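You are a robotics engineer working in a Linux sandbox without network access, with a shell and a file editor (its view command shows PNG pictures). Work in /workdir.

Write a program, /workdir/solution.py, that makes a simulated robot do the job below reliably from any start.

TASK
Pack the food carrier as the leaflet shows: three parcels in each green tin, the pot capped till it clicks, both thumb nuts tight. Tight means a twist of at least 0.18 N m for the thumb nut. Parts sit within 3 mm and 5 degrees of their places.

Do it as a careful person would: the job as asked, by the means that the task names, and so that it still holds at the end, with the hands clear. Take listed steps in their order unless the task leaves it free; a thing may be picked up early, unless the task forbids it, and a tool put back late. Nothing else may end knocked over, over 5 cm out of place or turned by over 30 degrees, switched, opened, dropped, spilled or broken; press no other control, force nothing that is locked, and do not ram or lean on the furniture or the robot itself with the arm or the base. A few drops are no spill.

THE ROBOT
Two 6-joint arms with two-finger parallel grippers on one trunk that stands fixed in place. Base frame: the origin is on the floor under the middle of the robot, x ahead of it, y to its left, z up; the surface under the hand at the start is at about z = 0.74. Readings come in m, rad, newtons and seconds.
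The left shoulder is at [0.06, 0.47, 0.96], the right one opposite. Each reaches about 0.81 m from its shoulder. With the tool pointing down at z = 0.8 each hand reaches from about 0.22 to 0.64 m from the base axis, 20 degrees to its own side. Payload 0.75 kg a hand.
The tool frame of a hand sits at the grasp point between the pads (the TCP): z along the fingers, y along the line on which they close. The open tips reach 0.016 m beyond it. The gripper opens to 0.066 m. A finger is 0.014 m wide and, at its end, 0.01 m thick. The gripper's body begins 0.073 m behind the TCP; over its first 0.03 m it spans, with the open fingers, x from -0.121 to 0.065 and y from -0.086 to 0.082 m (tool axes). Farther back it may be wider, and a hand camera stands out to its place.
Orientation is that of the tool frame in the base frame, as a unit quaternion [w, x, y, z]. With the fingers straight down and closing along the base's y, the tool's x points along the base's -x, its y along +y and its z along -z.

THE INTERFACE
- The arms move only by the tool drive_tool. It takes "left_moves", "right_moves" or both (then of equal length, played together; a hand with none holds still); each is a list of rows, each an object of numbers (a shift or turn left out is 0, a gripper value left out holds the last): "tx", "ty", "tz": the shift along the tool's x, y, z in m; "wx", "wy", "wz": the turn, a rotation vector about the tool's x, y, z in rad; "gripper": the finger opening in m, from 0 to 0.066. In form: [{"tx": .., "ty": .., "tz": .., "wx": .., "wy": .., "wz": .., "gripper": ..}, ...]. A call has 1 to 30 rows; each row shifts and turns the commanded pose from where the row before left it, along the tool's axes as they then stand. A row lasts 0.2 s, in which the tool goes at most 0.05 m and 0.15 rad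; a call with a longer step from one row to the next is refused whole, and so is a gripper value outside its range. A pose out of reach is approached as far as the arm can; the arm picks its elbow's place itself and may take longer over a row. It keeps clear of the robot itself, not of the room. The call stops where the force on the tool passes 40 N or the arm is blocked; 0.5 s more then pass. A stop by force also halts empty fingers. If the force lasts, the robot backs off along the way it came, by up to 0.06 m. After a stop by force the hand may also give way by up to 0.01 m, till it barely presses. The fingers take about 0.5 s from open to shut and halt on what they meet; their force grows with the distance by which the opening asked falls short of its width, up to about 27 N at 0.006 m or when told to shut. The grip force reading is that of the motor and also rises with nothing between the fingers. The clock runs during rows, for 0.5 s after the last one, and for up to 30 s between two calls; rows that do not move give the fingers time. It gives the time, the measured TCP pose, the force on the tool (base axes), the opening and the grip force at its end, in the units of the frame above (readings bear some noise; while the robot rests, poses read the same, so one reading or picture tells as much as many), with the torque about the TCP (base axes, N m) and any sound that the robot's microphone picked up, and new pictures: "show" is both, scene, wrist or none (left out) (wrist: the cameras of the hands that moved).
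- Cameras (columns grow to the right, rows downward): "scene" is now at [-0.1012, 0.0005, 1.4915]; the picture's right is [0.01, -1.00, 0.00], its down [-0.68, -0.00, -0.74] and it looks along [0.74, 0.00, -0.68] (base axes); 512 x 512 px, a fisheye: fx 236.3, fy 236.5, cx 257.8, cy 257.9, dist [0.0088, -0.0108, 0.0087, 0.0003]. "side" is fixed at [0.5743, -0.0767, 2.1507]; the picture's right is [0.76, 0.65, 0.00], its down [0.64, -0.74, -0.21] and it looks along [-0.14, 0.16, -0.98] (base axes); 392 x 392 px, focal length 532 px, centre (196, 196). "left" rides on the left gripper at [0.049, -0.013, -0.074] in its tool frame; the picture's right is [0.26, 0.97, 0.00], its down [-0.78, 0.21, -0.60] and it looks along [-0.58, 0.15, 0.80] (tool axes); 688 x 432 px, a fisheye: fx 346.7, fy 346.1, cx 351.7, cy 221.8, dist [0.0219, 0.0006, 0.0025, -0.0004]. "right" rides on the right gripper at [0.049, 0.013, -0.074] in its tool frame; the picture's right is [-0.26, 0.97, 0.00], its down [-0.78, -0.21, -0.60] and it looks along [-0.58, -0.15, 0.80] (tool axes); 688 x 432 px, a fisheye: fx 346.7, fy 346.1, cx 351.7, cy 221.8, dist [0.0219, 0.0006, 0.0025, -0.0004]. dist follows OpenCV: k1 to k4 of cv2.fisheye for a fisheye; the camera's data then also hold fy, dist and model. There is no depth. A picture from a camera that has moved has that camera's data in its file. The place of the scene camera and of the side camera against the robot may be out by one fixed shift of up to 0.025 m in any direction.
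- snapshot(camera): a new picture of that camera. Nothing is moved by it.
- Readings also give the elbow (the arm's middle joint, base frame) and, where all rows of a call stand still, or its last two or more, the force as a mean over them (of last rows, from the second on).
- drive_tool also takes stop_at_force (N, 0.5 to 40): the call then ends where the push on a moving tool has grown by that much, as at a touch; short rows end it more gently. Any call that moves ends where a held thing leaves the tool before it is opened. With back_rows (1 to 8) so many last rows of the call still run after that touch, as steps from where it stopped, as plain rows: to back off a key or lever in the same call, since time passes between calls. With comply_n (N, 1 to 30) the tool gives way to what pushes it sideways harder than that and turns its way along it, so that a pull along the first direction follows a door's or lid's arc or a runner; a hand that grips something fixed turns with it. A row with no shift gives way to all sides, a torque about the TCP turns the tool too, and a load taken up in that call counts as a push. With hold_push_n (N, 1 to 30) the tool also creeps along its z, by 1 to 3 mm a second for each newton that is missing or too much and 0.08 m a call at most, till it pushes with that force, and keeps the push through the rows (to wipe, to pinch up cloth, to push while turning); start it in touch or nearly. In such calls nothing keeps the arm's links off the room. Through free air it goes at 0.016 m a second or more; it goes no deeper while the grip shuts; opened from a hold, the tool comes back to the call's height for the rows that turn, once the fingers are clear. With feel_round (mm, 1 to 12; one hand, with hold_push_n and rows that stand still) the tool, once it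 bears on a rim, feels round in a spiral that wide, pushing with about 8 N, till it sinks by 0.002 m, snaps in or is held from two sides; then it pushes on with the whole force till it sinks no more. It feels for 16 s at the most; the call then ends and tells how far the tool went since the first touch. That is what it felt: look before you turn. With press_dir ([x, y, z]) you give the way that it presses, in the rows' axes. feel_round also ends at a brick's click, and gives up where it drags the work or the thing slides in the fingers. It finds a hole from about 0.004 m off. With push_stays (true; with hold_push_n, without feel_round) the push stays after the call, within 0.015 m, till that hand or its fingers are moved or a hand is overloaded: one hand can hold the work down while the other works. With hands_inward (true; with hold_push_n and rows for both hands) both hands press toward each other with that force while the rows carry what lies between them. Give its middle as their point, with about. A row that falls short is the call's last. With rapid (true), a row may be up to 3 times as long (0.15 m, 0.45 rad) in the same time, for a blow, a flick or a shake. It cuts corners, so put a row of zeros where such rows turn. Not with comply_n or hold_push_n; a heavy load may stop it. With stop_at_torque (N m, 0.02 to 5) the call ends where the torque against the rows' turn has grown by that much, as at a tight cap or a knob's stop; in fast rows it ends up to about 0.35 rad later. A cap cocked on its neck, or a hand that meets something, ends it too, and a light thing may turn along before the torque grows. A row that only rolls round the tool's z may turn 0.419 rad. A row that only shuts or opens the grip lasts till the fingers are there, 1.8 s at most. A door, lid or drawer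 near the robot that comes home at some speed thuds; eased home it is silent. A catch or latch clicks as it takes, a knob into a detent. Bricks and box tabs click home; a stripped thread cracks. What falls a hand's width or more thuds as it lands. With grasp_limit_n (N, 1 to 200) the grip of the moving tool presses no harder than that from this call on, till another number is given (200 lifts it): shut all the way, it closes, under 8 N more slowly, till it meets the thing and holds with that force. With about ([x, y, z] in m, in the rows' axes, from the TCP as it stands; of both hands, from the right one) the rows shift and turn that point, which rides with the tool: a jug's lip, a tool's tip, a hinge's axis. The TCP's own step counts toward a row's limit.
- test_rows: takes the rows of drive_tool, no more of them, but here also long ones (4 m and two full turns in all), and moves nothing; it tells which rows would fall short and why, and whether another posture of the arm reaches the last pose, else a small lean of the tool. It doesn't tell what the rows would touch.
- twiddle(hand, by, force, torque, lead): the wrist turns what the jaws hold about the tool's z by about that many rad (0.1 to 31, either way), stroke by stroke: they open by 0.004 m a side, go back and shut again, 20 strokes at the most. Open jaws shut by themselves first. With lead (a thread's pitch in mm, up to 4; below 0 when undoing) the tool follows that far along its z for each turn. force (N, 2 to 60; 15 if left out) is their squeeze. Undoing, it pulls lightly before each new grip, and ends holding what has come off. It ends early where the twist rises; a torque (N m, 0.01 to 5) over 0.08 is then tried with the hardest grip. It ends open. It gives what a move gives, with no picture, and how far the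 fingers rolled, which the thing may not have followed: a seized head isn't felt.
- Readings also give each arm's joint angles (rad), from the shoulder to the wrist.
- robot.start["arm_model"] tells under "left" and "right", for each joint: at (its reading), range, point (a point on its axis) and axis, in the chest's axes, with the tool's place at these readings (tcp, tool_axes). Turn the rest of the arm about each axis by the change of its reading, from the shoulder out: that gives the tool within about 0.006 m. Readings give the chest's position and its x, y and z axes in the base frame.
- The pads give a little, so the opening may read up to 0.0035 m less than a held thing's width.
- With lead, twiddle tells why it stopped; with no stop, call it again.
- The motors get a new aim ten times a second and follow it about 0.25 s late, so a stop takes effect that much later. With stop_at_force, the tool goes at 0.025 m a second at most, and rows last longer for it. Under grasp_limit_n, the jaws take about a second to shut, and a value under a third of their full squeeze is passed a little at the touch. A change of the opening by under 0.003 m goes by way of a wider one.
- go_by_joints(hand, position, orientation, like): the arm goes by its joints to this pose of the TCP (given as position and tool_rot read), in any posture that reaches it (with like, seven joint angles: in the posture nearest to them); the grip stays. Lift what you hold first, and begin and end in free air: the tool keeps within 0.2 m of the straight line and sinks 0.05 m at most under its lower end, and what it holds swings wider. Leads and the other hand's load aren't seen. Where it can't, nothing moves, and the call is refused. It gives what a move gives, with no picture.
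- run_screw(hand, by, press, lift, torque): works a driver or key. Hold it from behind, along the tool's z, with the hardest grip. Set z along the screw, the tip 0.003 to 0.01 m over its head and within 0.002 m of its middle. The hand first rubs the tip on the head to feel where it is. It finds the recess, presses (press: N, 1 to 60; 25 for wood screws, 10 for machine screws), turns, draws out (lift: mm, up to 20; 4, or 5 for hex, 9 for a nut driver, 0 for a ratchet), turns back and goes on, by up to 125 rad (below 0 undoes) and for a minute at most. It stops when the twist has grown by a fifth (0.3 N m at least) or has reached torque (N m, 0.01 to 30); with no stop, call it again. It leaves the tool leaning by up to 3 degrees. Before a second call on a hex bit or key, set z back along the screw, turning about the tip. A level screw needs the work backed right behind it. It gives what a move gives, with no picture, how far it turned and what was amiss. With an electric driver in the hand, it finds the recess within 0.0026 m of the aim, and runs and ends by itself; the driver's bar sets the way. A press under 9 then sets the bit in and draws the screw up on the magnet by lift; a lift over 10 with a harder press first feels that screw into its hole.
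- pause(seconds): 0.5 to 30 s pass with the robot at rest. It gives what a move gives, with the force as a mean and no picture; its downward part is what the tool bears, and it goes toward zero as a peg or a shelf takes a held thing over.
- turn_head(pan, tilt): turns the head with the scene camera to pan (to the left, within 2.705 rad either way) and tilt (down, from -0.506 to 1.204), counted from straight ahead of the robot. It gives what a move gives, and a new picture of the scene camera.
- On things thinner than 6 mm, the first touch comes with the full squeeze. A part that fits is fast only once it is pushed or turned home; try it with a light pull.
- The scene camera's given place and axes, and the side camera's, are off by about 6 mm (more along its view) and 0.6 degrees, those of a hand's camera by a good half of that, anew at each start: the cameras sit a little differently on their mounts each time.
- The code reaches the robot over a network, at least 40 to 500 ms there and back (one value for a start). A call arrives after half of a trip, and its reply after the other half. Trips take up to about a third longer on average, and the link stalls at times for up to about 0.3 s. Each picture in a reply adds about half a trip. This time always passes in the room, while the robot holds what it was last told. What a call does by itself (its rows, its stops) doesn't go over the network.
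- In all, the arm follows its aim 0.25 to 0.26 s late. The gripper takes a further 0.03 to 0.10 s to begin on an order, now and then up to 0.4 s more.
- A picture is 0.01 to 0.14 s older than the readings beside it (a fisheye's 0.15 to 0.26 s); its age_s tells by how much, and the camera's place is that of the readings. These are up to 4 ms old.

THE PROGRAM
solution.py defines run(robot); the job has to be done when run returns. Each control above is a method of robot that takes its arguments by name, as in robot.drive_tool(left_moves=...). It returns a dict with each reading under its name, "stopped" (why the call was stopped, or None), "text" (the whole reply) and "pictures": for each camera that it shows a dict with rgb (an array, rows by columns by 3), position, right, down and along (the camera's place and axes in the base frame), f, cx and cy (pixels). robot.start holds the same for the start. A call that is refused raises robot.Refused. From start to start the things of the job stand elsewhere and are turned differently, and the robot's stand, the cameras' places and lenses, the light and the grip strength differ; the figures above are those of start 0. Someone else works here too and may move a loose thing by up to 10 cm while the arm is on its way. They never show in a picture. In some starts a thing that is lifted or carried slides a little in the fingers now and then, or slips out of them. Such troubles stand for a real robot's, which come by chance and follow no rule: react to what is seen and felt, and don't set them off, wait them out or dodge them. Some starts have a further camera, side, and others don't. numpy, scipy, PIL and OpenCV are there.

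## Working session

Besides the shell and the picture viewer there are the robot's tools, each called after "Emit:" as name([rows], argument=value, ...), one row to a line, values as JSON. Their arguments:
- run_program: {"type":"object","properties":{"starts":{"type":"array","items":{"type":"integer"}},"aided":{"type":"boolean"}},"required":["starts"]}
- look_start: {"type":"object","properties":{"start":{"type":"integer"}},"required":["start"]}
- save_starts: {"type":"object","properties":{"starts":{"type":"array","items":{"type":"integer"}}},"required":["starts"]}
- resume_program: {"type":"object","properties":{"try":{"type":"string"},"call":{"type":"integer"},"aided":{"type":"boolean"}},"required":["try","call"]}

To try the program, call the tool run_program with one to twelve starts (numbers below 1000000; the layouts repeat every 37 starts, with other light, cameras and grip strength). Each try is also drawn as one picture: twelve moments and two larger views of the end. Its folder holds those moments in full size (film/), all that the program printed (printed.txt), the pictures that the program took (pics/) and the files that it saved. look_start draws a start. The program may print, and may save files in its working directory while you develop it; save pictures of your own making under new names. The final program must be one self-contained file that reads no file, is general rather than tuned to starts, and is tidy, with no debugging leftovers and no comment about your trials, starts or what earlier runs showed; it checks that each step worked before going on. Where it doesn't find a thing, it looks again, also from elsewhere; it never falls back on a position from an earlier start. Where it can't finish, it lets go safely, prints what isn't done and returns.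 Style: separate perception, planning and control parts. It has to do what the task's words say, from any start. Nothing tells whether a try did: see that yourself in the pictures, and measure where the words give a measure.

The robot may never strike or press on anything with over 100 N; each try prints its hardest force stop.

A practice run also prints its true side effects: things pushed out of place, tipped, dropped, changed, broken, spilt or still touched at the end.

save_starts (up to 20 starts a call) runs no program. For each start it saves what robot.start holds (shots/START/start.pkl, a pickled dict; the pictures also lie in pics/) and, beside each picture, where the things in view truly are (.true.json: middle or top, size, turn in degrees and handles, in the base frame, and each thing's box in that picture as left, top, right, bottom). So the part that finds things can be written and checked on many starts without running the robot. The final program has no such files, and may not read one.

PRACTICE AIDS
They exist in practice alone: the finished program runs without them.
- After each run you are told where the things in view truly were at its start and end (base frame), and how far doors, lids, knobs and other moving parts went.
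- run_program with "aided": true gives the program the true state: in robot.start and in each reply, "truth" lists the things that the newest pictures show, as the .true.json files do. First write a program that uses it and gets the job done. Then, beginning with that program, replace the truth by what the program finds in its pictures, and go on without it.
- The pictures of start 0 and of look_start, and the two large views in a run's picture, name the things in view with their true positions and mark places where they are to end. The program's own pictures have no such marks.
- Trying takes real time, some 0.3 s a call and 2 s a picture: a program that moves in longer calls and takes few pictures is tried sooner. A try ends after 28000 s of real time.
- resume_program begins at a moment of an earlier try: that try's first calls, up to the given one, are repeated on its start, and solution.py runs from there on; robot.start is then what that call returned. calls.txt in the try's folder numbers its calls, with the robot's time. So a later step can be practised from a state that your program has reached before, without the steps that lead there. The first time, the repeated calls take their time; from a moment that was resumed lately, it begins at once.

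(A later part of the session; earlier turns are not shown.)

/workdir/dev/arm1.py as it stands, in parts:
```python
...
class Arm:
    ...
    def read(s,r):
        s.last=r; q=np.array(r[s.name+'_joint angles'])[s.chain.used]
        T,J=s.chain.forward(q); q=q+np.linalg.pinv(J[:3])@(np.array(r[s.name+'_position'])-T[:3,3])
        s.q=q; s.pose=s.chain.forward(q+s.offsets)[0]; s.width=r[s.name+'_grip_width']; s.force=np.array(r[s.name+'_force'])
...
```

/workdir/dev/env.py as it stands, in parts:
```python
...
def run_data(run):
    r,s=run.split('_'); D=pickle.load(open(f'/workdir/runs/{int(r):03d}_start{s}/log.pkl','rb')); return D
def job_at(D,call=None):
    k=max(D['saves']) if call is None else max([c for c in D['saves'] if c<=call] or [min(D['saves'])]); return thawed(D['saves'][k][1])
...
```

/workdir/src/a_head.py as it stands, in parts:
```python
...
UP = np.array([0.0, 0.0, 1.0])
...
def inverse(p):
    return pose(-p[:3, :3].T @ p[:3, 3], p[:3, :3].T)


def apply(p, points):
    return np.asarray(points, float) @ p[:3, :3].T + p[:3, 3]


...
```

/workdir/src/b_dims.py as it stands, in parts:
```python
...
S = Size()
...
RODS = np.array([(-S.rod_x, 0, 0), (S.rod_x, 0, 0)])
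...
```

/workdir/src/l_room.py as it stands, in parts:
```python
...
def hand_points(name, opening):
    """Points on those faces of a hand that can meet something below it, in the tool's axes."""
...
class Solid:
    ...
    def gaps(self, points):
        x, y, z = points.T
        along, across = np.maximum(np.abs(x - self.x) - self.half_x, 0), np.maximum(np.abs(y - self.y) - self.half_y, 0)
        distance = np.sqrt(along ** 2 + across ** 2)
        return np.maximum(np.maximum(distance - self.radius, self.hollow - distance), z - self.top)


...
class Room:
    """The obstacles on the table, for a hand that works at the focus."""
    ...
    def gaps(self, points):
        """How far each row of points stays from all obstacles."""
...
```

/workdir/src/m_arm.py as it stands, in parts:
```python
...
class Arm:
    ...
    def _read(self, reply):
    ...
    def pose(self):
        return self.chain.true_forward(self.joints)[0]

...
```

```bash
cd /workdir && grep -E "plan parcel" runs/025_start11/notes.txt | head -3; grep -E "plan parcel" runs/025_start28/notes.txt | head -4; sed -n '/^12[0-7] /p' runs/025_start11/notes.txt | grep -vE "fit|slide|test ok" | cut -c1-160; sed -n '/^13[4-9] /p;/^14[0-9] /p;/^16[5-9] /p;/^17[0-9] /p' runs/025_start11/notes.txt | grep -vE "slide|test ok" | cut -c1-160; cat pv.py | head -30
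```

```text
 84 plan parcel left direct 3.85 tilt 10.00 grip [-11.4   0.   22.4] goal [380.5 153.2 758. ]
112 plan parcel left direct 10.98 tilt 27.56 grip [18.2  2.  21.9] goal [346.5 162.3 764.7]
149 plan parcel left direct 6.52 tilt 35.00 grip [ 4.7  0.  17.1] goal [344.7 161.2 764.6]
 85 plan parcel left direct 11.51 tilt 15.57 grip [ 3.6  2.6 23.8] goal [343.9 136.9 757.8]
116 plan parcel left direct 5.90 tilt 15.00 grip [-0.3  0.  22.4] goal [309.7 145.7 764.5]
153 plan parcel left direct 10.47 tilt 32.10 grip [14.   1.8 21.4] goal [377.8 128.  764.3]
186 plan parcel left direct 4.63 tilt 15.00 grip [-4.7  0.  22.4] goal [379.9 130.4 764.2]
120   l p [461.8 -24.4 766.1] e [-1.4 -0.1 -0.2 -0.4  0.   0.1] F [  9.3 -10.4  -1.6] w 29.50 
121   l p [462.7 -24.1 801.6] e [-0.5  0.1  0.3 -0.1 -0.2 -0.1] F [  9.5 -10.   -7.3] w 29.50 
122 held parcel [467.3 -41.9 780.2] yaw 94.0 tilt 0.3 err [ 4.2 -5.8 -0.3] yaw -1.0 truetilt 0
124   l p [299.  109.1 890.2] e [-46.1 -35.   71.5  -0.4  -0.4  44.2] F [ 11.  -15.1  -5. ] w 29.50 
125   l p [345.8 143.4 820.2] e [ 0.8 -0.7  1.5 -0.7 -0.6  0.1] F [ 2.2 -1.1  3.6] w 29.50 
126 held parcel [347.4 161.3 798.3] yaw -105.1 tilt 0.7 err [ 6.3 -5.6  0.8] yaw -1.1 truetilt 1
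126 base green tin [380.3 153.2 747.5] yaw -105.2 tilt 0.3 err [ 6.4 -5.9  0.5] yaw -0.2 truetilt 0
127   l p [347.9 138.9 807.2] e [ 2.7 -5.3  8.9 -1.1 -1.  -0.4] F [-6.4  7.  14.4] w 29.50 
134   l p [373.7 296.5 865.6] e [-0.1 -3.3 83.8 -1.1 -0.2 -0.4] F [ 1.6 -0.8  5.5] w 29.10 
135   l p [373.7 296.4 786.7] e [-0.1 -3.4  5.  -1.  -0.  -0.3] F [-0.9  0.2  3.4] w 29.10 
136   fit parcel [ 0.1  0.1 -0.2 -0.   0.   0. ] support 0.70 0.98
136   fit parcel [ 0.1  0.1 -0.2 -0.1  0.1  0. ] support 0.69 0.96
136   fit parcel [ 0.5  0.1 -0.7 -0.9  1.8 -0.3] support 0.70 0.98
136   fit parcel [ 0.5  0.1 -0.8 -0.9  2.  -0.3] support 0.70 1.00
136 held parcel [360.  284.4 765. ] yaw 29.7 tilt 1.0 err [ 8.  -5.5  0.5] yaw -0.3 truetilt 1
137   l p [373.  298.3 762.2] e [-0.7 -1.4  0.3 -0.3  0.3  0.2] F [-4.4  1.2  9.1] w 29.10 
138   l p [373.8 298.6 761.8] e [ 0.1 -1.1 -0.1 -0.2  0.2  0.4] F [-4.   1.7  7.9] w 41.20 
139   l p [374.5 298.2 804.6] e [ 0.7 -0.4 -2.2  0.1 -0.1 -0.3] F [-0.2  1.  -8.1] w 41.00 
143   l p [355.7 299.1 949.6] e [-0.3  0.8 -1.7  0.1 -0.5 -0.4] F [-0.1  0.5  3.6] w 66.00 
144   fit parcel [-0.1 -0.   0.3  0.  -0.  -0. ] support 1.00 1.00
144 found parcel [358.9 286.2 740.3] yaw 30.0 tilt 0.0 err [ 7.9 -5.8 -0.2] yaw -0.0 truetilt 0
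146   l p [396.5 159.2 938.5] e [-0.2  0.8 -2.2  0.5  0.2  0.3] F [ 1.7 -1.   4.6] w 66.00 
147   fit green tin [-1.6 -0.3 -0.1  0.   0.   1.5] support 0.81 1.00
147 frame frame [378.8 153.7 739.7] yaw 76.2 tilt 0.1 err [ 6.8 -4.3 -0.3] yaw -0.8 truetilt 0
149 plan parcel left direct 6.52 tilt 35.00 grip [ 4.7  0.  17.1] goal [344.7 161.2 764.6]
165   l p [345.2 154.6 885. ] e [ 2.3  0.7 70.6  0.3 -0.7 -0. ] F [-5.   6.8  2.5] w 28.30 
166   l p [350.7 158.9 816.4] e [ 7.8  4.9  2.   0.1 -1.5  1.2] F [-2.   6.   7.6] w 28.30 
167   fit parcel [-0.   0.  -0.1  0.   0.1 -0. ] support 0.64 0.85
167   fit parcel [-0.   0.  -0.1  0.1  0.1 -0.1] support 0.66 0.88
167   fit parcel [ 0.  -0.  -0.3  0.7  0.7 -0. ] support 0.61 0.81
167   fit parcel [ 0.1 -0.  -0.2  0.3  0.7 -0. ] support 0.64 0.87
167 held parcel [352.7 166.2 799.1] yaw -102.5 tilt 1.3 err [ 6.5 -4.9  0.6] yaw -0.5 truetilt 1
167   fit green tin [ 0.2 -0.3  0.   0.  -0.  -0. ] support 0.49 0.79
167 base green tin [378.9 152.6 747.5] yaw -103.6 tilt 0.3 err [ 6.9 -5.4  0.5] yaw -0.6 truetilt 0
168   l p [348.8 155.4 799.7] e [ 5.7  1.7  5.7 -0.1 -0.5  1.1] F [-5.9 14.3 14.9] w 28.30 
169   l p [346.2 156.4 794.4] e [ 3.1  2.8  0.3 -0.5 -0.7  1.1] F [ 2.   5.8 15.7] w 28.30 
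170   l p [344.9 151.7 794.3] e [ 1.8 -1.9  0.2 -0.2 -0.1  0.1] F [-2.7 14.  13.3] w 28.30 
171   l p [342.2 152.7 793.3] e [-1.  -1.  -0.8 -0.1 -0.5 -0.6] F [ 7.  -1.  13.4] w 28.30 
172   fit parcel [-0.1  0.   0.   0.  -0.  -0.2] support 0.56 0.97
172   fit parcel [-0.1  0.   0.1  0.  -0.  -0.3] support 0.55 0.95
172   fit parcel [-0.1  0.   0.  -0.1 -0.2 -0.3] support 0.55 0.95
172   fit parcel [-0.1 -0.   0.   0.3 -0.3 -0.2] support 0.55 0.95
172 held parcel [344.  159.9 775.9] yaw -104.4 tilt 0.3 err [ 7.  -4.1  1.4] yaw -0.4 truetilt 1
172   fit green tin [-1.  -0.7 -0.  -0.  -0.   0. ] support 0.17 0.25
172 TROUBLE the carrier is not where it was
173   l p [342.2 152.8 793. ] e [ 0.1  0.1 -0.3 -0.  -0.  -0. ] F [ 6.  -0.9 13.8] w 28.30 
174   l p [334.  152.6 795.8] e [-8.2 -0.2 -7.1  1.3  1.8 -1.1] F [ 3.4 -0.7 -5.5] w 28.30 
176   l p [309.  253.9 872.1] e [-30.7 -16.6  94.8   0.5   3.4 -22.9] F [10.8 -3.7 -4.2] w 28.30 
177   l p [329.  265.1 772.7] e [-10.6  -5.3  -4.6   0.8   2.7  -2.7] F [-4.2  1.9  4. ] w 28.30 
178   fit parcel [ 0.2  0.3 -1.2  0.  -0.2  0.3] support 0.66 0.95
178   fit parcel [ 0.1  0.3 -1.7 -0.2 -0.1  0.4] support 0.66 0.95
178   fit parcel [ 0.   0.4 -1.8 -0.7 -0.9  0.4] support 0.69 1.00
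178   fit parcel [ 0.   0.5 -1.8 -1.5 -1.1  0.5] support 0.66 0.95
178 held parcel [324.5 259.5 754.3] yaw 57.6 tilt 2.7 err [ 7.9 -4.7  1.8] yaw -0.4 truetilt 3
179   l p [337.8 268.3 760.3] e [-1.6 -1.8  1.8 -0.3  0.3 -0.4] F [0.2 0.  7.1] w 28.30 
#!/usr/bin/env python3
# pv.py cols scale [crop=x0,y0,x1,y1] [raw] run:i,i,i ...
import sys,pickle,cv2,numpy as np,os,glob
cols,sc=int(sys.argv[1]),float(sys.argv[2]); crop=None; raw=False; ims=[]
if os.path.exists('v/a.png'): os.remove('v/a.png')
for a in sys.argv[3:]:
    if a.startswith('crop='): crop=[int(x) for x in a[5:].split(',')]; continue
    if a=='raw': raw=True; continue
    run,idx=a.split(':'); r,s=run.split('_'); D=pickle.load(open(glob.glob(f'runs/{int(r):03d}_start{s}')[0]+'/log.pkl','rb'))
    for i in idx.split(','):
        p=min(D['pics'],key=lambda p:abs(p['i']-int(i)))
        im=cv2.imdecode(np.frombuffer(p['jpg'],np.uint8),1); im=np.clip(im/p['white']*125,0,255).astype(np.uint8)[...,::-1]
        x0,y0,x1,y1=crop or (0,0,688,432); im=cv2.resize(np.ascontiguousarray(im[y0:y1,x0:x1]),None,fx=sc,fy=sc,interpolation=cv2.INTER_CUBIC if sc>1 else cv2.INTER_AREA)
        for uv,ok,vis in ([] if raw else p['marks']):
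            for u,o,v in zip(uv,ok,vis):
                if np.abs(u).max()<3000: cv2.circle(im,tuple(int(z) for z in (u-(x0,y0)+.5)*sc*4-2),5,(0,255,0) if o else (0,0,255) if v else (255,120,0),-1,shift=2)
        cv2.putText(im,f"{run}:{p['i']}",(4,14),0,.5,(255,0,255)); ims.append(im)
H=max(i.shape[0] for i in ims);W=max(i.shape[1] for i in ims); ims=[np.pad(i,((0,H-i.shape[0]),(0,W-i.shape[1]),(0,0))) for i in ims]
while len(ims)%cols: ims.append(ims[0]*0)
cv2.imwrite('v/a.png',np.vstack([np.hstack(ims[i:i+cols]) for i in range(0,len(ims),cols)]))
```

```bash
cd /workdir && ./pv.py 2 1 25_11:126 25_28:165 && echo ok
```

```text
ok
```

View /workdir/v/a.png

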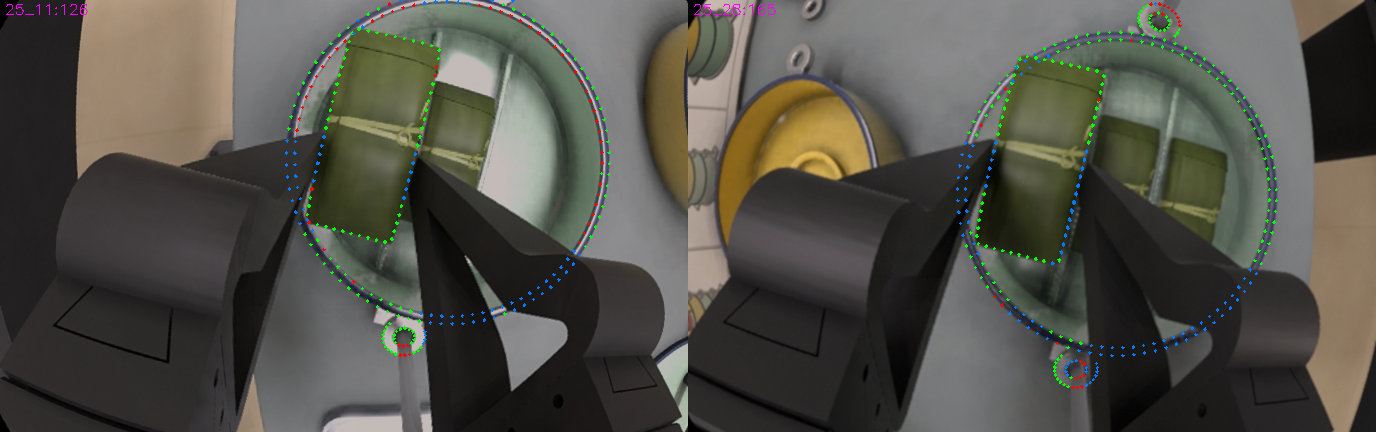

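```bash
cd /workdir && cat > dev/rodtip.py <<'EOF'
exec(open('/workdir/dev/env.py').read())
for arg in sys.argv[1:]:
    run,rng=arg.split(':'); D=run_data(run); a,b=map(int,rng.split('-')); job=job_at(D,a); arm=job.hands.arms['left']; fr=job.scene.frame
    for i in range(a,b+1):
        n,k,r=D['log'][i]
        if 'left_position' not in r: continue
        arm._read(r); tips=apply(inverse(arm.pose),apply(fr.pose,RODS+UP*S.rod_z))
        g=Room(None,[fr]).gaps(apply(arm.pose,hand_points('left',round(arm.opening,3)))[:,None]); j=g.argmin()
        print(run,i,tips[0]*1e3,tips[1]*1e3,'F',np.array(r['left_force']),'gap',round(g.min()*1e3,1),hand_points('left',round(arm.opening,3))[j]*1e3,'up in tool',UP@arm.pose[:3,:3])
EOF
OMP_NUM_THREADS=1 python3 dev/rodtip.py 25_11:124-131 25_11:165-174 25_28:164-169 25_13:148-154 25_11:322-328; grep -B8 "something is in the way" runs/025_start13/notes.txt runs/025_start11/notes.txt | grep -vE "fit|slide|test ok" | cut -c24-200; grep -B14 "has turned" runs/025_start13/notes.txt | cut -c1-150
```

```text
25_11 124 [-54.1  39.  -19.6] [ 57.4 148.2   5.9] F [ 11.  -15.1  -5. ] gap 27.0 [-3.  14.5 16. ] up in tool [ 0.4 -0.2 -0.9]
25_11 125 [-29.1  17.7 -81.5] [115.   19.8 -16.5] F [ 2.2 -1.1  3.6] gap 3.1 [-30.   21.5 -60. ] up in tool [ 0.4 -0.2 -0.9]
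25_11 127 [-20.8  13.1 -90.6] [123.5  13.8 -26.1] F [-6.4  7.  14.4] gap -0.4 [-30.   21.5 -60. ] up in tool [ 0.4 -0.2 -0.9]
25_11 128 [-22.6  13.1 -91.2] [121.6  15.1 -26.3] F [ 0.3 -3.2 25. ] gap 1.5 [-30.   21.5 -60. ] up in tool [ 0.4 -0.2 -0.9]
25_11 129 [-21.2  12.9 -91.1] [123.6  13.6 -27.7] F [ 3.2 -4.8 32.9] gap -0.1 [-30.   21.5 -60. ] up in tool [ 0.4 -0.2 -0.9]
25_11 130 [-20.9  13.3 -91. ] [123.6  14.6 -26.9] F [-1.9  3.4  1.8] gap -0.3 [-30.   21.5 -60. ] up in tool [ 0.4 -0.2 -0.9]
25_11 131 [-21.3  13.1 -90.8] [123.2  14.6 -26.7] F [-2.1  2.9  1.7] gap 0.1 [-30.   21.5 -60. ] up in tool [ 0.4 -0.2 -0.9]
25_11 165 [-63.1  32.  -34.5] [66.9 36.9 55.4] F [-5.   6.8  2.5] gap 26.8 [-24.  38. -40.] up in tool [ 0.6 -0.  -0.8]
25_11 166 [-29.2  26.9 -94. ] [100.7  35.2  -4.2] F [-2.   6.   7.6] gap 1.3 [-34.  28. -98.] up in tool [ 0.6  0.  -0.8]
25_11 168 [ -17.2   27.1 -105.7] [113.4  35.3 -17.1] F [-5.9 14.3 14.9] gap 1.3 [-30.  28. -98.] up in tool [ 0.6 -0.  -0.8]
25_11 169 [ -15.3   30.4 -110.2] [115.9  38.5 -22.3] F [ 2.   5.8 15.7] gap 0.9 [-30.  28. -98.] up in tool [ 0.6  0.  -0.8]
25_11 170 [ -10.3   30.9 -107.6] [120.8  36.1 -19.3] F [-2.7 14.  13.3] gap 3.5 [-24.  28. -73.] up in tool [ 0.6 -0.  -0.8]
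25_11 171 [  -9.2   35.1 -108.2] [121.5  38.5 -19.3] F [ 7.  -1.  13.4] gap 2.6 [-24.  35. -73.] up in tool [ 0.6 -0.  -0.8]
25_11 173 [  -9.2   35.1 -108.5] [121.5  38.5 -19.7] F [ 6.  -0.9 13.8] gap 2.7 [-24.  35. -73.] up in tool [ 0.6 -0.  -0.8]
25_11 174 [  -5.9   41.4 -105.8] [123.6  41.6 -15.1] F [ 3.4 -0.7 -5.5] gap -0.9 [-24.  42. -73.] up in tool [ 0.6 -0.  -0.8]
25_28 164 [108.3  19.1  -7.1] [-27.3  17.6 -88.3] F [1.5 0.4 3.8] gap 5.8 [-24.  21. -73.] up in tool [ 0.5 -0.2 -0.8]
25_28 166 [110.5  26.2 -17.1] [-25.   21.7 -98.4] F [-8.9  6.8 23.3] gap -0.7 [-30.  21. -98.] up in tool [ 0.5 -0.2 -0.8]
25_28 167 [116.3  26.1 -17.9] [-20.2  21.9 -97.6] F [ 0.2  2.3 39. ] gap 3.9 [-30.  21. -98.] up in tool [ 0.5 -0.2 -0.8]
25_28 168 [116.7  22.5 -18.8] [-20.3  21.5 -97.7] F [ 0.7 -0.3  3.4] gap 3.7 [-30.  21. -98.] up in tool [ 0.5 -0.2 -0.8]
25_28 169 [116.4  22.4 -18.9] [-20.6  21.5 -97.8] F [ 1.  -1.1  2.6] gap 3.4 [-30.  21. -98.] up in tool [ 0.5 -0.2 -0.8]
25_13 148 [-62.5 -15.1 -91.5] [ 95.  -14.5 -78.3] F [ 0.9 -1.3  5.2] gap 7.9 [ -74.   -12.5 -100. ] up in tool [ 0.1  0.2 -1. ]
25_13 150 [-60.7 -14.6 -95.4] [ 96.7 -15.7 -81.7] F [-6.4  5.1  4. ] gap 8.2 [ -61.5  -25.  -106. ] up in tool [ 0.1  0.2 -1. ]
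25_13 151 [-63.1 -14.2 -95.8] [ 94.5 -15.1 -82.8] F [-0.8 -0.7  4.5] gap 6.3 [ -74.   -12.5 -100. ] up in tool [ 0.1  0.2 -1. ]
25_13 152 [-62.1 -15.  -94.7] [ 95.5 -15.4 -82.1] F [-1.1  2.8  1.5] gap 7.4 [ -74.   -12.5 -100. ] up in tool [ 0.1  0.2 -1. ]
25_13 153 [-61.4 -14.2 -99.7] [ 96.2 -14.8 -86.9] F [-6.5  5.6 12.8] gap 4.8 [ -67.   -18.8 -106. ] up in tool [ 0.1  0.2 -1. ]
25_13 154 [-61.3 -14.2 -99.7] [ 96.3 -15.1 -86.9] F [-6.3  5.1 13.5] gap 4.8 [ -67.   -18.8 -106. ] up in tool [ 0.1  0.2 -1. ]
25_11 322 [   4.6 -105.6  -64.4] [  25.4 -261.9  -52.9] F [ 0.3 -0.9  4.2] gap 17.0 [ 10.3 -84.  -73. ] up in tool [ 0.3 -0.  -0.9]
25_11 324 [  15.4 -108.2  -92.3] [  37.1 -264.5  -83.1] F [ 1.5 -2.4  3.8] gap 19.1 [ 10.3 -84.  -73. ] up in tool [ 0.3 -0.  -0.9]
25_11 326 [  23.6 -107.1 -116.1] [  45.2 -263.6 -108.3] F [  5.5 -13.    3.6] gap 18.3 [ 10.3 -84.  -73. ] up in tool [ 0.3 -0.  -0.9]
25_11 327 [  19.4 -110.  -107.5] [  42.5 -266.3 -102.6] F [-2.9  5.2  4.2] gap 21.9 [ 10.3 -84.  -73. ] up in tool [ 0.3  0.  -0.9]
25_11 328 [  19.5 -109.9 -107.7] [  42.5 -266.2 -102.6] F [-3.   5.1  4.3] gap 21.9 [ 10.3 -84.  -73. ] up in tool [ 0.3  0.  -0.9]
txt-149 held parcel [358.3 265.2 776. ] yaw -83.1 tilt 0.5 err [3.3 0.2 0.5] yaw -0.1 truetilt 1
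txt-149 base green tin [323.7 260.8 746.9] yaw -83.6 tilt 0.3 err [ 3.7 -1.1 -0.1] yaw 0.4 truetilt 0
txt-150   l p [356.9 254.9 792.2] e [ 0.2 -0.9  0.2  0.2  0.  -0.1] F [-6.4  5.1  4. ] w 28.90 
txt-151   l p [355.9 256.8 791.5] e [-0.8  1.  -0.5 -0.1  0.3 -0.1] F [-0.8 -0.7  4.5] w 28.90 
txt-152   l p [357.1 255.6 792.7] e [ 0.5 -0.1  0.7 -0.2 -0.2  0.1] F [-1.1  2.8  1.5] w 28.90 
txt-153   l p [357.3 255.5 787.6] e [ 0.7 -0.3  3.7 -0.1 -0.1 -0. ] F [-6.5  5.6 12.8] w 28.90 
txt:153 TROUBLE something is in the way of the left hand

txt-322   l p [366.4 -43.3 812.7] e [  2.    5.3 -11.2   1.4  -0.1   0.2] F [ 0.3 -0.9  4.2] w 65.90 
txt-323 seen parcel [373.1 -47.5 744.3] yaw -0.5 tilt 0.0 err [ 4.1 -5.5 -0.2] yaw -0.5 truetilt 0
txt-324   l p [365.7 -46.6 784.5] e [-0.   0.8 -0.6  0.5 -0.   0. ] F [ 1.5 -2.4  3.8] w 41.60 
txt-325 near parcel [372.7 -47.2 744.7] yaw -0.5 tilt 0.0 err [ 3.7 -5.2  0.2] yaw -0.5 truetilt 0
txt-326   l p [365.6 -46.3 760.1] e [ 0.3  0.8 -4.4  0.1 -0.  -0.2] F [  5.5 -13.    3.6] w 41.60 
txt-327   l p [367.1 -51.3 771.9] e [ 1.7 -4.2  7.4 -1.1 -0.1 -0. ] F [-2.9  5.2  4.2] w 41.60 
txt:327 TROUBLE something is in the way of the left hand
238   fit green tin [-0.  -0.3  0.1 -0.  -0.   0. ] support 0.39 1.00
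238 base green tin [325.4 258.9 786.1] yaw 96.5 tilt 1.8 err [ 2.4 -1.5  0. ] yaw 0.5 truetilt 2
239   l p [327.9 265.3 824.6] e [-0.3 -0.5 -1.1 -0.3  0.2  0.1] F [-0.2  0.1  4.1] w 29.30 
240   fit parcel [-0.2  0.2 -0.   0.1  0.  -0.1] support 0.47 0.70
240     slide 0.32
240   fit parcel [-0.3  0.3 -0.3  0.2  0.  -0. ] support 0.48 0.74
240     slide 0.36
240   fit parcel [-0.9  0.4 -1.2  0.6  2.3 -0. ] support 0.47 0.70
240     slide 0.37
240   fit parcel [-2.4  0.7 -3.2 -1.9 14.6  2.7] support 0.53 0.68
240     slide 0.45
240 held parcel [320.7 258.7 801.8] yaw -80.2 tilt 15.4 err [-0.1 -0.6 -3. ] yaw 2.8 truetilt 3
240   fit green tin [-0.1 -0.7 -0.  -0.  -0.   0. ] support 0.41 0.95
240 base green tin [325.3 258.2 786. ] yaw 96.5 tilt 1.8 err [ 2.4 -2.2  0. ] yaw 0.5 truetilt 2
240 TROUBLE the parcel has turned in the fingers
```

```bash
cd /workdir && grep -E "packed green|threaded|packed parcel|plan parcel" runs/025_start13/notes.txt | head -20 | cut -c1-170; sed -n '/^23[5-9] /p' runs/025_start13/notes.txt | grep -vE "fit|slide" | cut -c1-150; ./pv.py 2 1 25_13:238,240,149 raw 25_13:240
```

```text
 76 threaded 0.00 [ 0.1 -0.1 -0.2 -0.   0.  -0.1] [5.8 6.8]
 83 packed green tin [325.3 260.7 747.3] yaw -83.4 tilt 0.3 err [ 2.3 -1.2  0.3] yaw -0.4 truetilt 0 [-0.4 -0.6  0.5 -0.3  0.1  0.1]
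 85 plan parcel left direct 1.81 tilt 5.00 grip [-12.4   0.   22.2] goal [325.3 260.8 757.8]
108 packed parcel [325.6 260.3 751.6] yaw 97.4 tilt 0.3 err [ 2.6 -0.6  0.1] yaw 0.4 truetilt 0 [ 0.5 -0.5 -0.   0.   0.   0.8]
110 plan parcel left direct 3.34 tilt 5.00 grip [-2.4  0.  22.2] goal [290.4 256.9 764.2]
132 packed parcel [288.2 259.1 751.6] yaw 96.3 tilt 0.3 err [ 3.2 -0.9  0.1] yaw 0.3 truetilt 0 [ 0.1  1.9  0.1  0.  -0.  -0. ]
134 plan parcel left direct 9.18 tilt 12.99 grip [ 9.5 -2.4 22.6] goal [357.7 265.  763.9]
172 plan parcel left direct 2.77 tilt 0.00 grip [ 3.5  0.  22. ] goal [357.8 264.6 763.8]
193 packed parcel [360.2 263.6 751.2] yaw -83.8 tilt 0.3 err [ 3.3 -0.4 -0.3] yaw 0.2 truetilt 0 [-0.4 -1.3 -0.   0.  -0.   0.1]
216 threaded 0.00 [-0.4  0.2 -0.5 -0.4 -0.7 -0. ] [3.9 6.1]
223 packed green tin [325.4 259.2 786. ] yaw 96.5 tilt 1.8 err [ 2.4 -1.2 -0. ] yaw 0.5 truetilt 2 [ 0.4 -1.8  1.6 -1.8  0.1  0.2]
225 plan parcel left direct 5.62 tilt 12.99 grip [-7.4  2.5 23.2] goal [325.4 259.3 793.5]
259 plan parcel left direct 0.23 tilt 10.00 grip [ 5.5  0.  21.1] goal [325.7 259.4 793.5]
283 packed parcel [325.  258.4 790.5] yaw -83.5 tilt 1.8 err [ 3.1 -1.3  0. ] yaw -0.5 truetilt 2 [-0.6 -0.8 -0.1 -0.   0.  -0. ]
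287 plan parcel right relay 5.73 tilt 0.00 grip [ 3.5  0.  22. ] goal [312.   0. 744.]
307 plan parcel left direct 2.65 tilt 5.00 grip [-2.4  0.  22.2] goal [360.4 263.3 803. ]
328 packed parcel [359.3 263.3 790.4] yaw 96.6 tilt 1.8 err [ 2.4 -1.4  0.9] yaw 0.6 truetilt 1 [ 0.7 -0.4  0.   0.  -0.   0.1]
371 plan parcel right relay 6.80 tilt 5.00 grip [-2.4  0.  22.2] goal [324.   0. 744.]
391 plan parcel left direct 2.77 tilt 5.00 grip [ 2.4  0.  22.2] goal [289.1 255.9 803.2]
414 packed parcel [289.2 255.4 790.7] yaw -84.3 tilt 1.8 err [ 2.3 -0.3  1.2] yaw -0.3 truetilt 1 [ 0.7 -0.3 -0.   0.  -0.  -0.1]
235 test ok
236   l p [343.7 251.3 921.4] e [ 15.4 -14.5  65.5  -0.5  -0.4 -28.4] F [ 9.4 -8.9 -0.9] w 29.30 
237   l p [326.2 264.7 857.8] e [-2.1 -1.   1.9 -0.7 -0.4  0.1] F [ 0.2 -1.8  4.5] w 29.30 
238 held parcel [323.5 257.9 837.6] yaw -83.3 tilt 2.2 err [ 1.5 -0.8  0.1] yaw -0.3 truetilt 3
238 base green tin [325.4 258.9 786.1] yaw 96.5 tilt 1.8 err [ 2.4 -1.5  0. ] yaw 0.5 truetilt 2
239   l p [327.9 265.3 824.6] e [-0.3 -0.5 -1.1 -0.3  0.2  0.1] F [-0.2  0.1  4.1] w 29.30 
```

View /workdir/v/a.png

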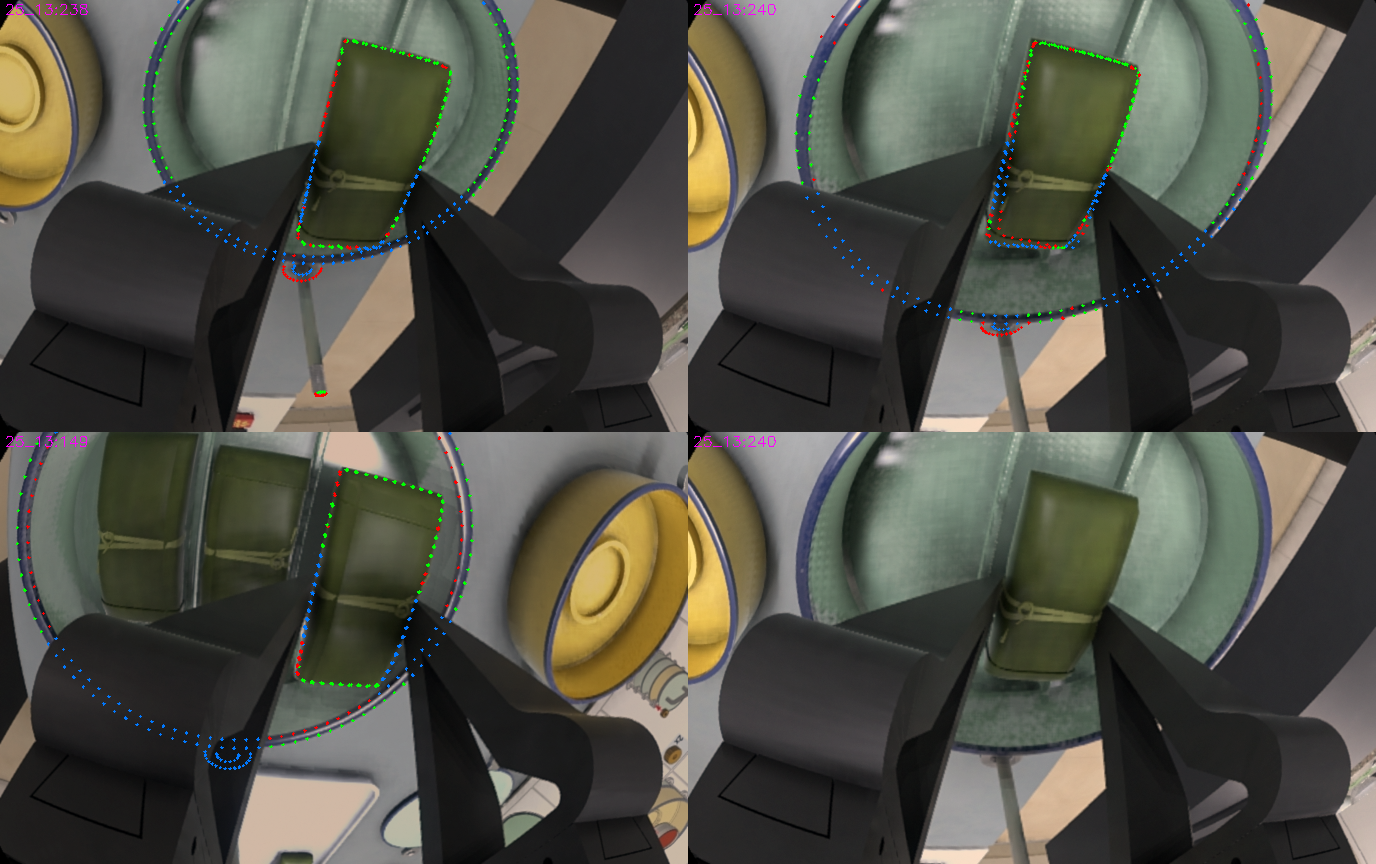

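```bash
cd /workdir && cat > dev/rodmap.py <<'EOF'
exec(open('/workdir/dev/env.py').read())
rows=[]
for d in sorted(glob.glob('/workdir/runs/02[3-9]*')):
    b=d.split('/')[-1]; run=f"{int(b[:3])}_{b.split('start')[1]}"; D=run_data(run)
    keys=sorted(D['saves'])
    for a,b in zip(keys,keys[1:]):
        try: job=job_at(D,a); arm=job.hands.arms['left']; fr=job.scene.frame
        except Exception as e: continue
        if len(job.scene.tiers)>2: break
        for i in range(a,b):
            n,k,r=D['log'][i]
            if 'left_moves' not in k or n!='drive_tool': continue
            arm._read(r); tips=apply(inverse(arm.pose),apply(fr.pose,RODS+UP*S.rod_z))*1e3
            for t in tips:
                if t[2]<-86 and abs(t[1])<45 and -125<t[0]<75: rows.append((*t,r['left_force'][2],arm.opening*1e3,run,i))
import collections
B=collections.defaultdict(list)
for r in rows: B[int(np.floor(r[0]/8)*8)].append(r)
for x in sorted(B):
    R=sorted(B[x],key=lambda r:r[2])[:5]; print(x,' | '.join(f'({r[0]:.0f},{r[1]:.0f},{r[2]:.0f}) F{r[3]:.0f} {r[5]}:{r[6]}' for r in R))
EOF
OMP_NUM_THREADS=1 python3 dev/rodmap.py
```

```text
Traceback (most recent call last):
  File "/workdir/dev/rodmap.py", line 13, in <module>
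    arm._read(r); tips=apply(inverse(arm.pose),apply(fr.pose,RODS+UP*S.rod_z))*1e3
    ~~~~~~~~~^^^
  File "/workdir/src/m_arm.py", line 37, in _read
    self.clicks += any(sound in str(reply.get('heard')) for sound in ('snap', 'click'))
    ^^^^^^^^^^^
AttributeError: 'Arm' object has no attribute 'clicks'
```

```bash
cd /workdir && sed -i "s/arm=job.hands.arms\['left'\]; fr=job.scene.frame/arm=job.hands.arms['left']; arm.clicks=0; fr=job.scene.frame/" dev/rodmap.py && OMP_NUM_THREADS=1 python3 dev/rodmap.py
```

```text
-88 (-81,1,-92) F4 25_23:104 | (-81,1,-92) F4 25_23:105 | (-82,-1,-91) F2 23_5:99 | (-82,-1,-91) F5 23_5:98 | (-81,-21,-91) F4 24_10:105
-80 (-73,34,-95) F5 23_10:128 | (-74,33,-95) F-2 23_10:129 | (-73,-0,-94) F6 24_15:106 | (-74,-1,-94) F1 24_15:107 | (-77,-2,-93) F5 24_33:122
-72 (-67,39,-108) F2 23_5:76 | (-67,39,-107) F5 23_5:75 | (-66,41,-106) F6 24_33:80 | (-68,41,-100) F3 24_33:79 | (-67,40,-99) F5 23_5:74
-64 (-64,41,-105) F2 24_33:81 | (-61,-14,-100) F14 25_13:154 | (-61,-14,-100) F13 25_13:153 | (-59,-40,-99) F3 25_28:222 | (-60,-40,-98) F3 25_28:221
-56 (-55,-37,-120) F2 25_28:93 | (-52,39,-118) F5 25_6:88 | (-52,39,-118) F5 25_6:87 | (-55,-37,-117) F4 25_28:92 | (-50,-37,-102) F3 24_15:161
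-48 (-46,-37,-108) F1 24_15:164 | (-47,-38,-108) F4 24_15:163 | (-47,-39,-99) F3 24_15:158 | (-48,-40,-99) F3 24_15:160
-40 (-32,42,-96) F3 25_11:208 | (-32,43,-93) F4 25_11:205
-32 (-29,43,-104) F3 25_11:211 | (-29,42,-104) F3 25_11:210 | (-25,22,-98) F23 25_28:166 | (-31,43,-96) F2 25_11:209 | (-30,43,-95) F3 25_11:207
-24 (-17,27,-106) F15 25_11:168 | (-21,22,-98) F3 25_28:169 | (-20,21,-98) F3 25_28:168 | (-20,22,-98) F39 25_28:167 | (-23,13,-91) F25 25_11:128
-16 (-15,30,-110) F16 25_11:169 | (-9,35,-109) F14 25_11:173 | (-9,35,-108) F13 25_11:171 | (-10,31,-108) F13 25_11:170
-8 (-6,41,-106) F-6 25_11:174
32 (40,11,-114) F9 24_9:168
40 (41,10,-118) F4 23_9:145 | (42,11,-118) F3 23_9:146 | (43,10,-115) F10 24_9:170 | (42,10,-115) F11 24_9:169 | (43,11,-112) F3 23_9:144
48 (52,34,-112) F8 25_28:135 | (52,34,-111) F8 25_28:134 | (55,33,-103) F4 25_28:133 | (55,34,-101) F5 25_28:131 | (50,19,-88) F4 23_9:140
56 (57,23,-109) F4 25_28:110 | (57,24,-109) F3 25_28:109 | (61,43,-106) F7 25_28:144 | (61,43,-106) F8 25_28:145 | (61,43,-106) F8 25_28:146
64 (71,-3,-118) F-0 25_2:106 | (71,-3,-118) F5 25_2:105 | (71,-3,-116) F3 25_2:104 | (69,16,-116) F2 23_9:181 | (69,0,-114) F3 23_9:122
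72 (72,-2,-114) F4 25_11:106 | (73,-3,-110) F3 25_2:98 | (75,-1,-109) F5 23_5:98 | (72,2,-109) F4 25_11:102 | (73,-4,-108) F4 25_2:102
```

```bash
cd /workdir && wc -l src/* && cat bx.sh && cat src/a_head.py src/b_dims.py src/k_chain.py
```

```text
   108 src/a_head.py
    60 src/b_dims.py
   139 src/c_pictures.py
   150 src/d_outlines.py
   190 src/e_fit.py
   135 src/f_detect.py
   110 src/g_chart.py
    82 src/g_ground.py
   149 src/g_track.py
    77 src/k_chain.py
   199 src/l_plan.py
   197 src/l_room.py
   154 src/m_arm.py
   312 src/n_handle.py
    96 src/n_handle2.py
   274 src/n_job.py
  2432 total
#!/bin/bash
cd /workdir; cat src/a_head.py src/b_dims.py src/k_chain.py src/c_pictures.py src/d_outlines.py src/e_fit.py src/f_detect.py src/g_*.py $(ls src/l_*.py src/m_*.py src/n_*.py 2>/dev/null) dev/hooks.py "$@" > solution.py; python3 -c "import ast;ast.parse(open('/workdir/solution.py').read())"
"""Packs the food carrier: tins, parcels, pot, cap, lid and thumb nuts, in the leaflet's order.

Poses are 4x4 matrices in the base frame; lengths are in m and angles in rad.
"""
import contextlib
import functools
import itertools
from dataclasses import dataclass

import cv2
import numpy as np
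from scipy.signal import fftconvolve
from scipy.spatial.transform import Rotation

MM = 0.001
DEG = np.pi / 180
UP = np.array([0.0, 0.0, 1.0])


# ======================================================================================
# Geometry
# ======================================================================================

def turn(rotvec):
    """Rotation matrix of a rotation vector."""
    return cv2.Rodrigues(np.asarray(rotvec, float))[0]


def rotvec_of(matrix):
    skew = np.array([matrix[2, 1] - matrix[1, 2], matrix[0, 2] - matrix[2, 0], matrix[1, 0] - matrix[0, 1]]) / 2
    cosine, sine = (np.trace(matrix[:3, :3]) - 1) / 2, np.linalg.norm(skew) + 1e-15
    return skew * np.arctan2(sine, cosine) / sine if cosine > 0 else Rotation.from_matrix(matrix[:3, :3]).as_rotvec()


def pose(position=(0, 0, 0), rotation=None):
    out = np.eye(4)
    out[:3, 3] = position
    if rotation is not None:
        out[:3, :3] = rotation
    return out


def upright(x, y, z, yaw=0.0):
    return pose((x, y, z), turn(UP * yaw))


def inverse(p):
    return pose(-p[:3, :3].T @ p[:3, 3], p[:3, :3].T)


def apply(p, points):
    return np.asarray(points, float) @ p[:3, :3].T + p[:3, 3]


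def shifted(p, shift):
    return pose(p[:3, 3] + shift, p[:3, :3])


def raised(p, height):
    return shifted(p, UP * height)


def at_height(p, z):
    return raised(p, z - p[2, 3])


def nudged(p, step):
    """The pose shifted by step[:3] and turned about its own origin by step[3:], in the outer axes."""
    return pose(p[:3, 3] + step[:3], turn(step[3:]) @ p[:3, :3])


def difference(a, b):
    """The step that nudges pose b onto pose a."""
    return np.r_[a[:3, 3] - b[:3, 3], rotvec_of(a[:3, :3] @ b[:3, :3].T)]


def yaw_of(p):
    return np.arctan2(p[1, 0], p[0, 0])


def tilt_of(p):
    return np.arccos(min(1.0, abs(p[2, 2])))


def wrapped(angle, period=2 * np.pi):
    return (angle + period / 2) % period - period / 2


def unit(v):
    return v / (np.linalg.norm(v, axis=-1, keepdims=True) + 1e-12)


def dot(a, b):
    return (a * b).sum(-1)


def flat_distance(a, b):
    return np.linalg.norm((np.asarray(a) - b)[..., :2], axis=-1)


def heading(angle):
    angle = np.asarray(angle, float)
    return np.stack([np.cos(angle), np.sin(angle), 0 * angle], -1)


def tool_down(position, yaw=0.0, pitch=0.0):
    """A tool pose with the fingers down; the hand's camera looks along the yaw, and a pitch swings the tips that way."""
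    return pose(position, turn(UP * yaw) @ turn((0, -pitch, 0)) @ np.diag([-1.0, 1.0, -1.0]))


# ======================================================================================
# The parts. Each has its origin in the middle of its foot and its x along its length.
# ======================================================================================

TABLE_Z = 0.74


@dataclass
class Size:
    bead_r: float = 65.07 * MM
    bead_z: float = 35.58 * MM
    bead_t: float = 1.49 * MM
    lid_bead_r: float = 65.41 * MM
    lid_bead_z: float = 3.10 * MM
    lid_bead_t: float = 0.93 * MM
    rod_x: float = 79.04 * MM
    ear_r: float = 9.44 * MM
    hole_r: float = 4.57 * MM
    ear_z: float = 29.32 * MM
    lid_ear_z: float = 2.78 * MM
    rib_y: float = 17.36 * MM
    rib_half: float = 1.83 * MM
    rib_z: float = 10.12 * MM
    plate_r: float = 69.64 * MM
    plate_z: float = 5.39 * MM
    tab_x: float = 91.65 * MM
    tab_y: float = 11.63 * MM
    rod_z: float = 137.80 * MM
    tip_r: float = 1.96 * MM
    lid_top_z: float = 12.00 * MM
    nut_r: float = 13.12 * MM
    nut_z: float = 13.66 * MM
    nut_foot: float = 2.92 * MM
    bore_r: float = 3.77 * MM
    cap_r: float = 27.33 * MM
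    cap_z: float = 8.01 * MM
    cap_foot: float = -0.51 * MM
    pot_r: float = 24.49 * MM
    pot_z: float = 24.44 * MM
    mouth_r: float = 22.69 * MM
    handle_r: float = 5.73 * MM
    handle_z: float = 34.54 * MM
    parcel_x: float = 31.62 * MM
    parcel_y: float = 14.28 * MM
    parcel_z: float = 14.99 * MM
    parcel_slope: float = 5.56 * MM
    parcel_round: float = 3.73 * MM


S = Size()
TRAY_HALF_SIZE, TRAY_FLOOR_Z, TRAY_RIM_Z = np.array([100 * MM, 92.5 * MM]), TABLE_Z + 4 * MM, TABLE_Z + 10 * MM
LEAFLET_HALF_WIDTH, LEAFLET_HEIGHT, LEAFLET_LEAN = 0.21, 0.265, 30 * DEG
PLATFORM_FRONT_X, PLATFORM_TOP_Z = 0.162, 0.85
RODS = np.array([(-S.rod_x, 0, 0), (S.rod_x, 0, 0)])
WIDEST_OPENING = 66 * MM
FIRST_TIER_Z, TIER_HEIGHT, TIN_FLOOR_Z, LANE_PITCH, CAP_SEAT_Z = 7 * MM, 38 * MM, 4.5 * MM, 35 * MM, 18.5 * MM
THREAD_PITCH, NUT_SEAT_Z, NUT_START_Z, OVER_LID_Z = 1 * MM, 126.5 * MM, 132.5 * MM, 133.5 * MM
ALL_THE_WAY = NUT_SEAT_Z - 5 * MM


# ======================================================================================
# The arms' kinematics
# ======================================================================================

class Estimate:
    """A pose that is fitted to pictures, with where it is expected and how far off that may be."""

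    def __init__(self, expected, spread):
        self.pose = expected
        self.expect(expected, spread)

    def expect(self, expected, spread):
        self.expected, self.spread = expected, np.array(spread, float)

    def error(self):
        return difference(self.pose, self.expected)

    def move(self, step):
        self.pose = nudged(self.pose, step)


class JointOffsets:
    """How far the joints truly stand from their readings."""

    def __init__(self):
        self.angles, self.spread = np.zeros(6), np.array([0.8, 0.4, 0.4, 2.5, 2.0, 3.0]) * DEG

    def error(self):
        return self.angles

    def move(self, step):
        self.angles = self.angles + step


class Chain:
    """One arm as the robot's own model has it, and how the true arm differs from that."""

    def __init__(self, model, chest):
        self.used = [j for j, axis in enumerate(model['axis']) if np.any(axis)]
        self.rest = np.array(model['at'])[self.used]
        self.limits = np.array(model['range'])[self.used]
        self.points = apply(chest, np.array(model['point'])[self.used])
        self.axes = unit(np.array(model['axis'])[self.used]) @ chest[:3, :3].T
        self.tool = chest @ pose(model['tcp'], Rotation.from_matrix(np.array(model['tool_axes']).T).as_matrix())
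        self.shoulder = self.points[1]
        self.offsets = JointOffsets()
        self.base = Estimate(pose(self.shoulder), [6 * MM, 2.5 * MM, 3 * MM, 0.25 * DEG, 0.35 * DEG, 0.01 * DEG])

    def forward(self, joints):
        """The tool's pose as the robot reads it, and its Jacobian."""
        rotation, shift = np.eye(3), np.zeros(3)
        points, axes = np.empty((6, 3)), np.empty((6, 3))
        for j, angle in enumerate(joints - self.rest):
            points[j], axes[j] = rotation @ self.points[j] + shift, rotation @ self.axes[j]
            rotation = rotation @ turn(self.axes[j] * angle)
            shift = points[j] - rotation @ self.points[j]
        tool = pose(shift, rotation) @ self.tool
        return tool, np.vstack([np.cross(axes, tool[:3, 3] - points).T, axes.T])

    def true_forward(self, joints):
        """Where the tool truly is at these readings, and its Jacobian."""
        tool, jacobian = self.forward(joints + self.offsets.angles)
        return self.base.pose @ shifted(tool, -self.shoulder), jacobian

    def solve(self, target, seed):
        """The readings near the seed at which the tool truly has this pose, or None."""
        joints = seed.copy()
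        for _ in range(30):
            tool, jacobian = self.true_forward(joints)
            error = difference(target, tool)
            if np.abs(error).max() < 1e-6:
                return joints
            step = np.linalg.solve(jacobian.T @ jacobian + 1e-7 * np.eye(6), jacobian.T @ error)
            joints = joints + step * min(1.0, 0.5 / np.abs(step).max())
        return None
```

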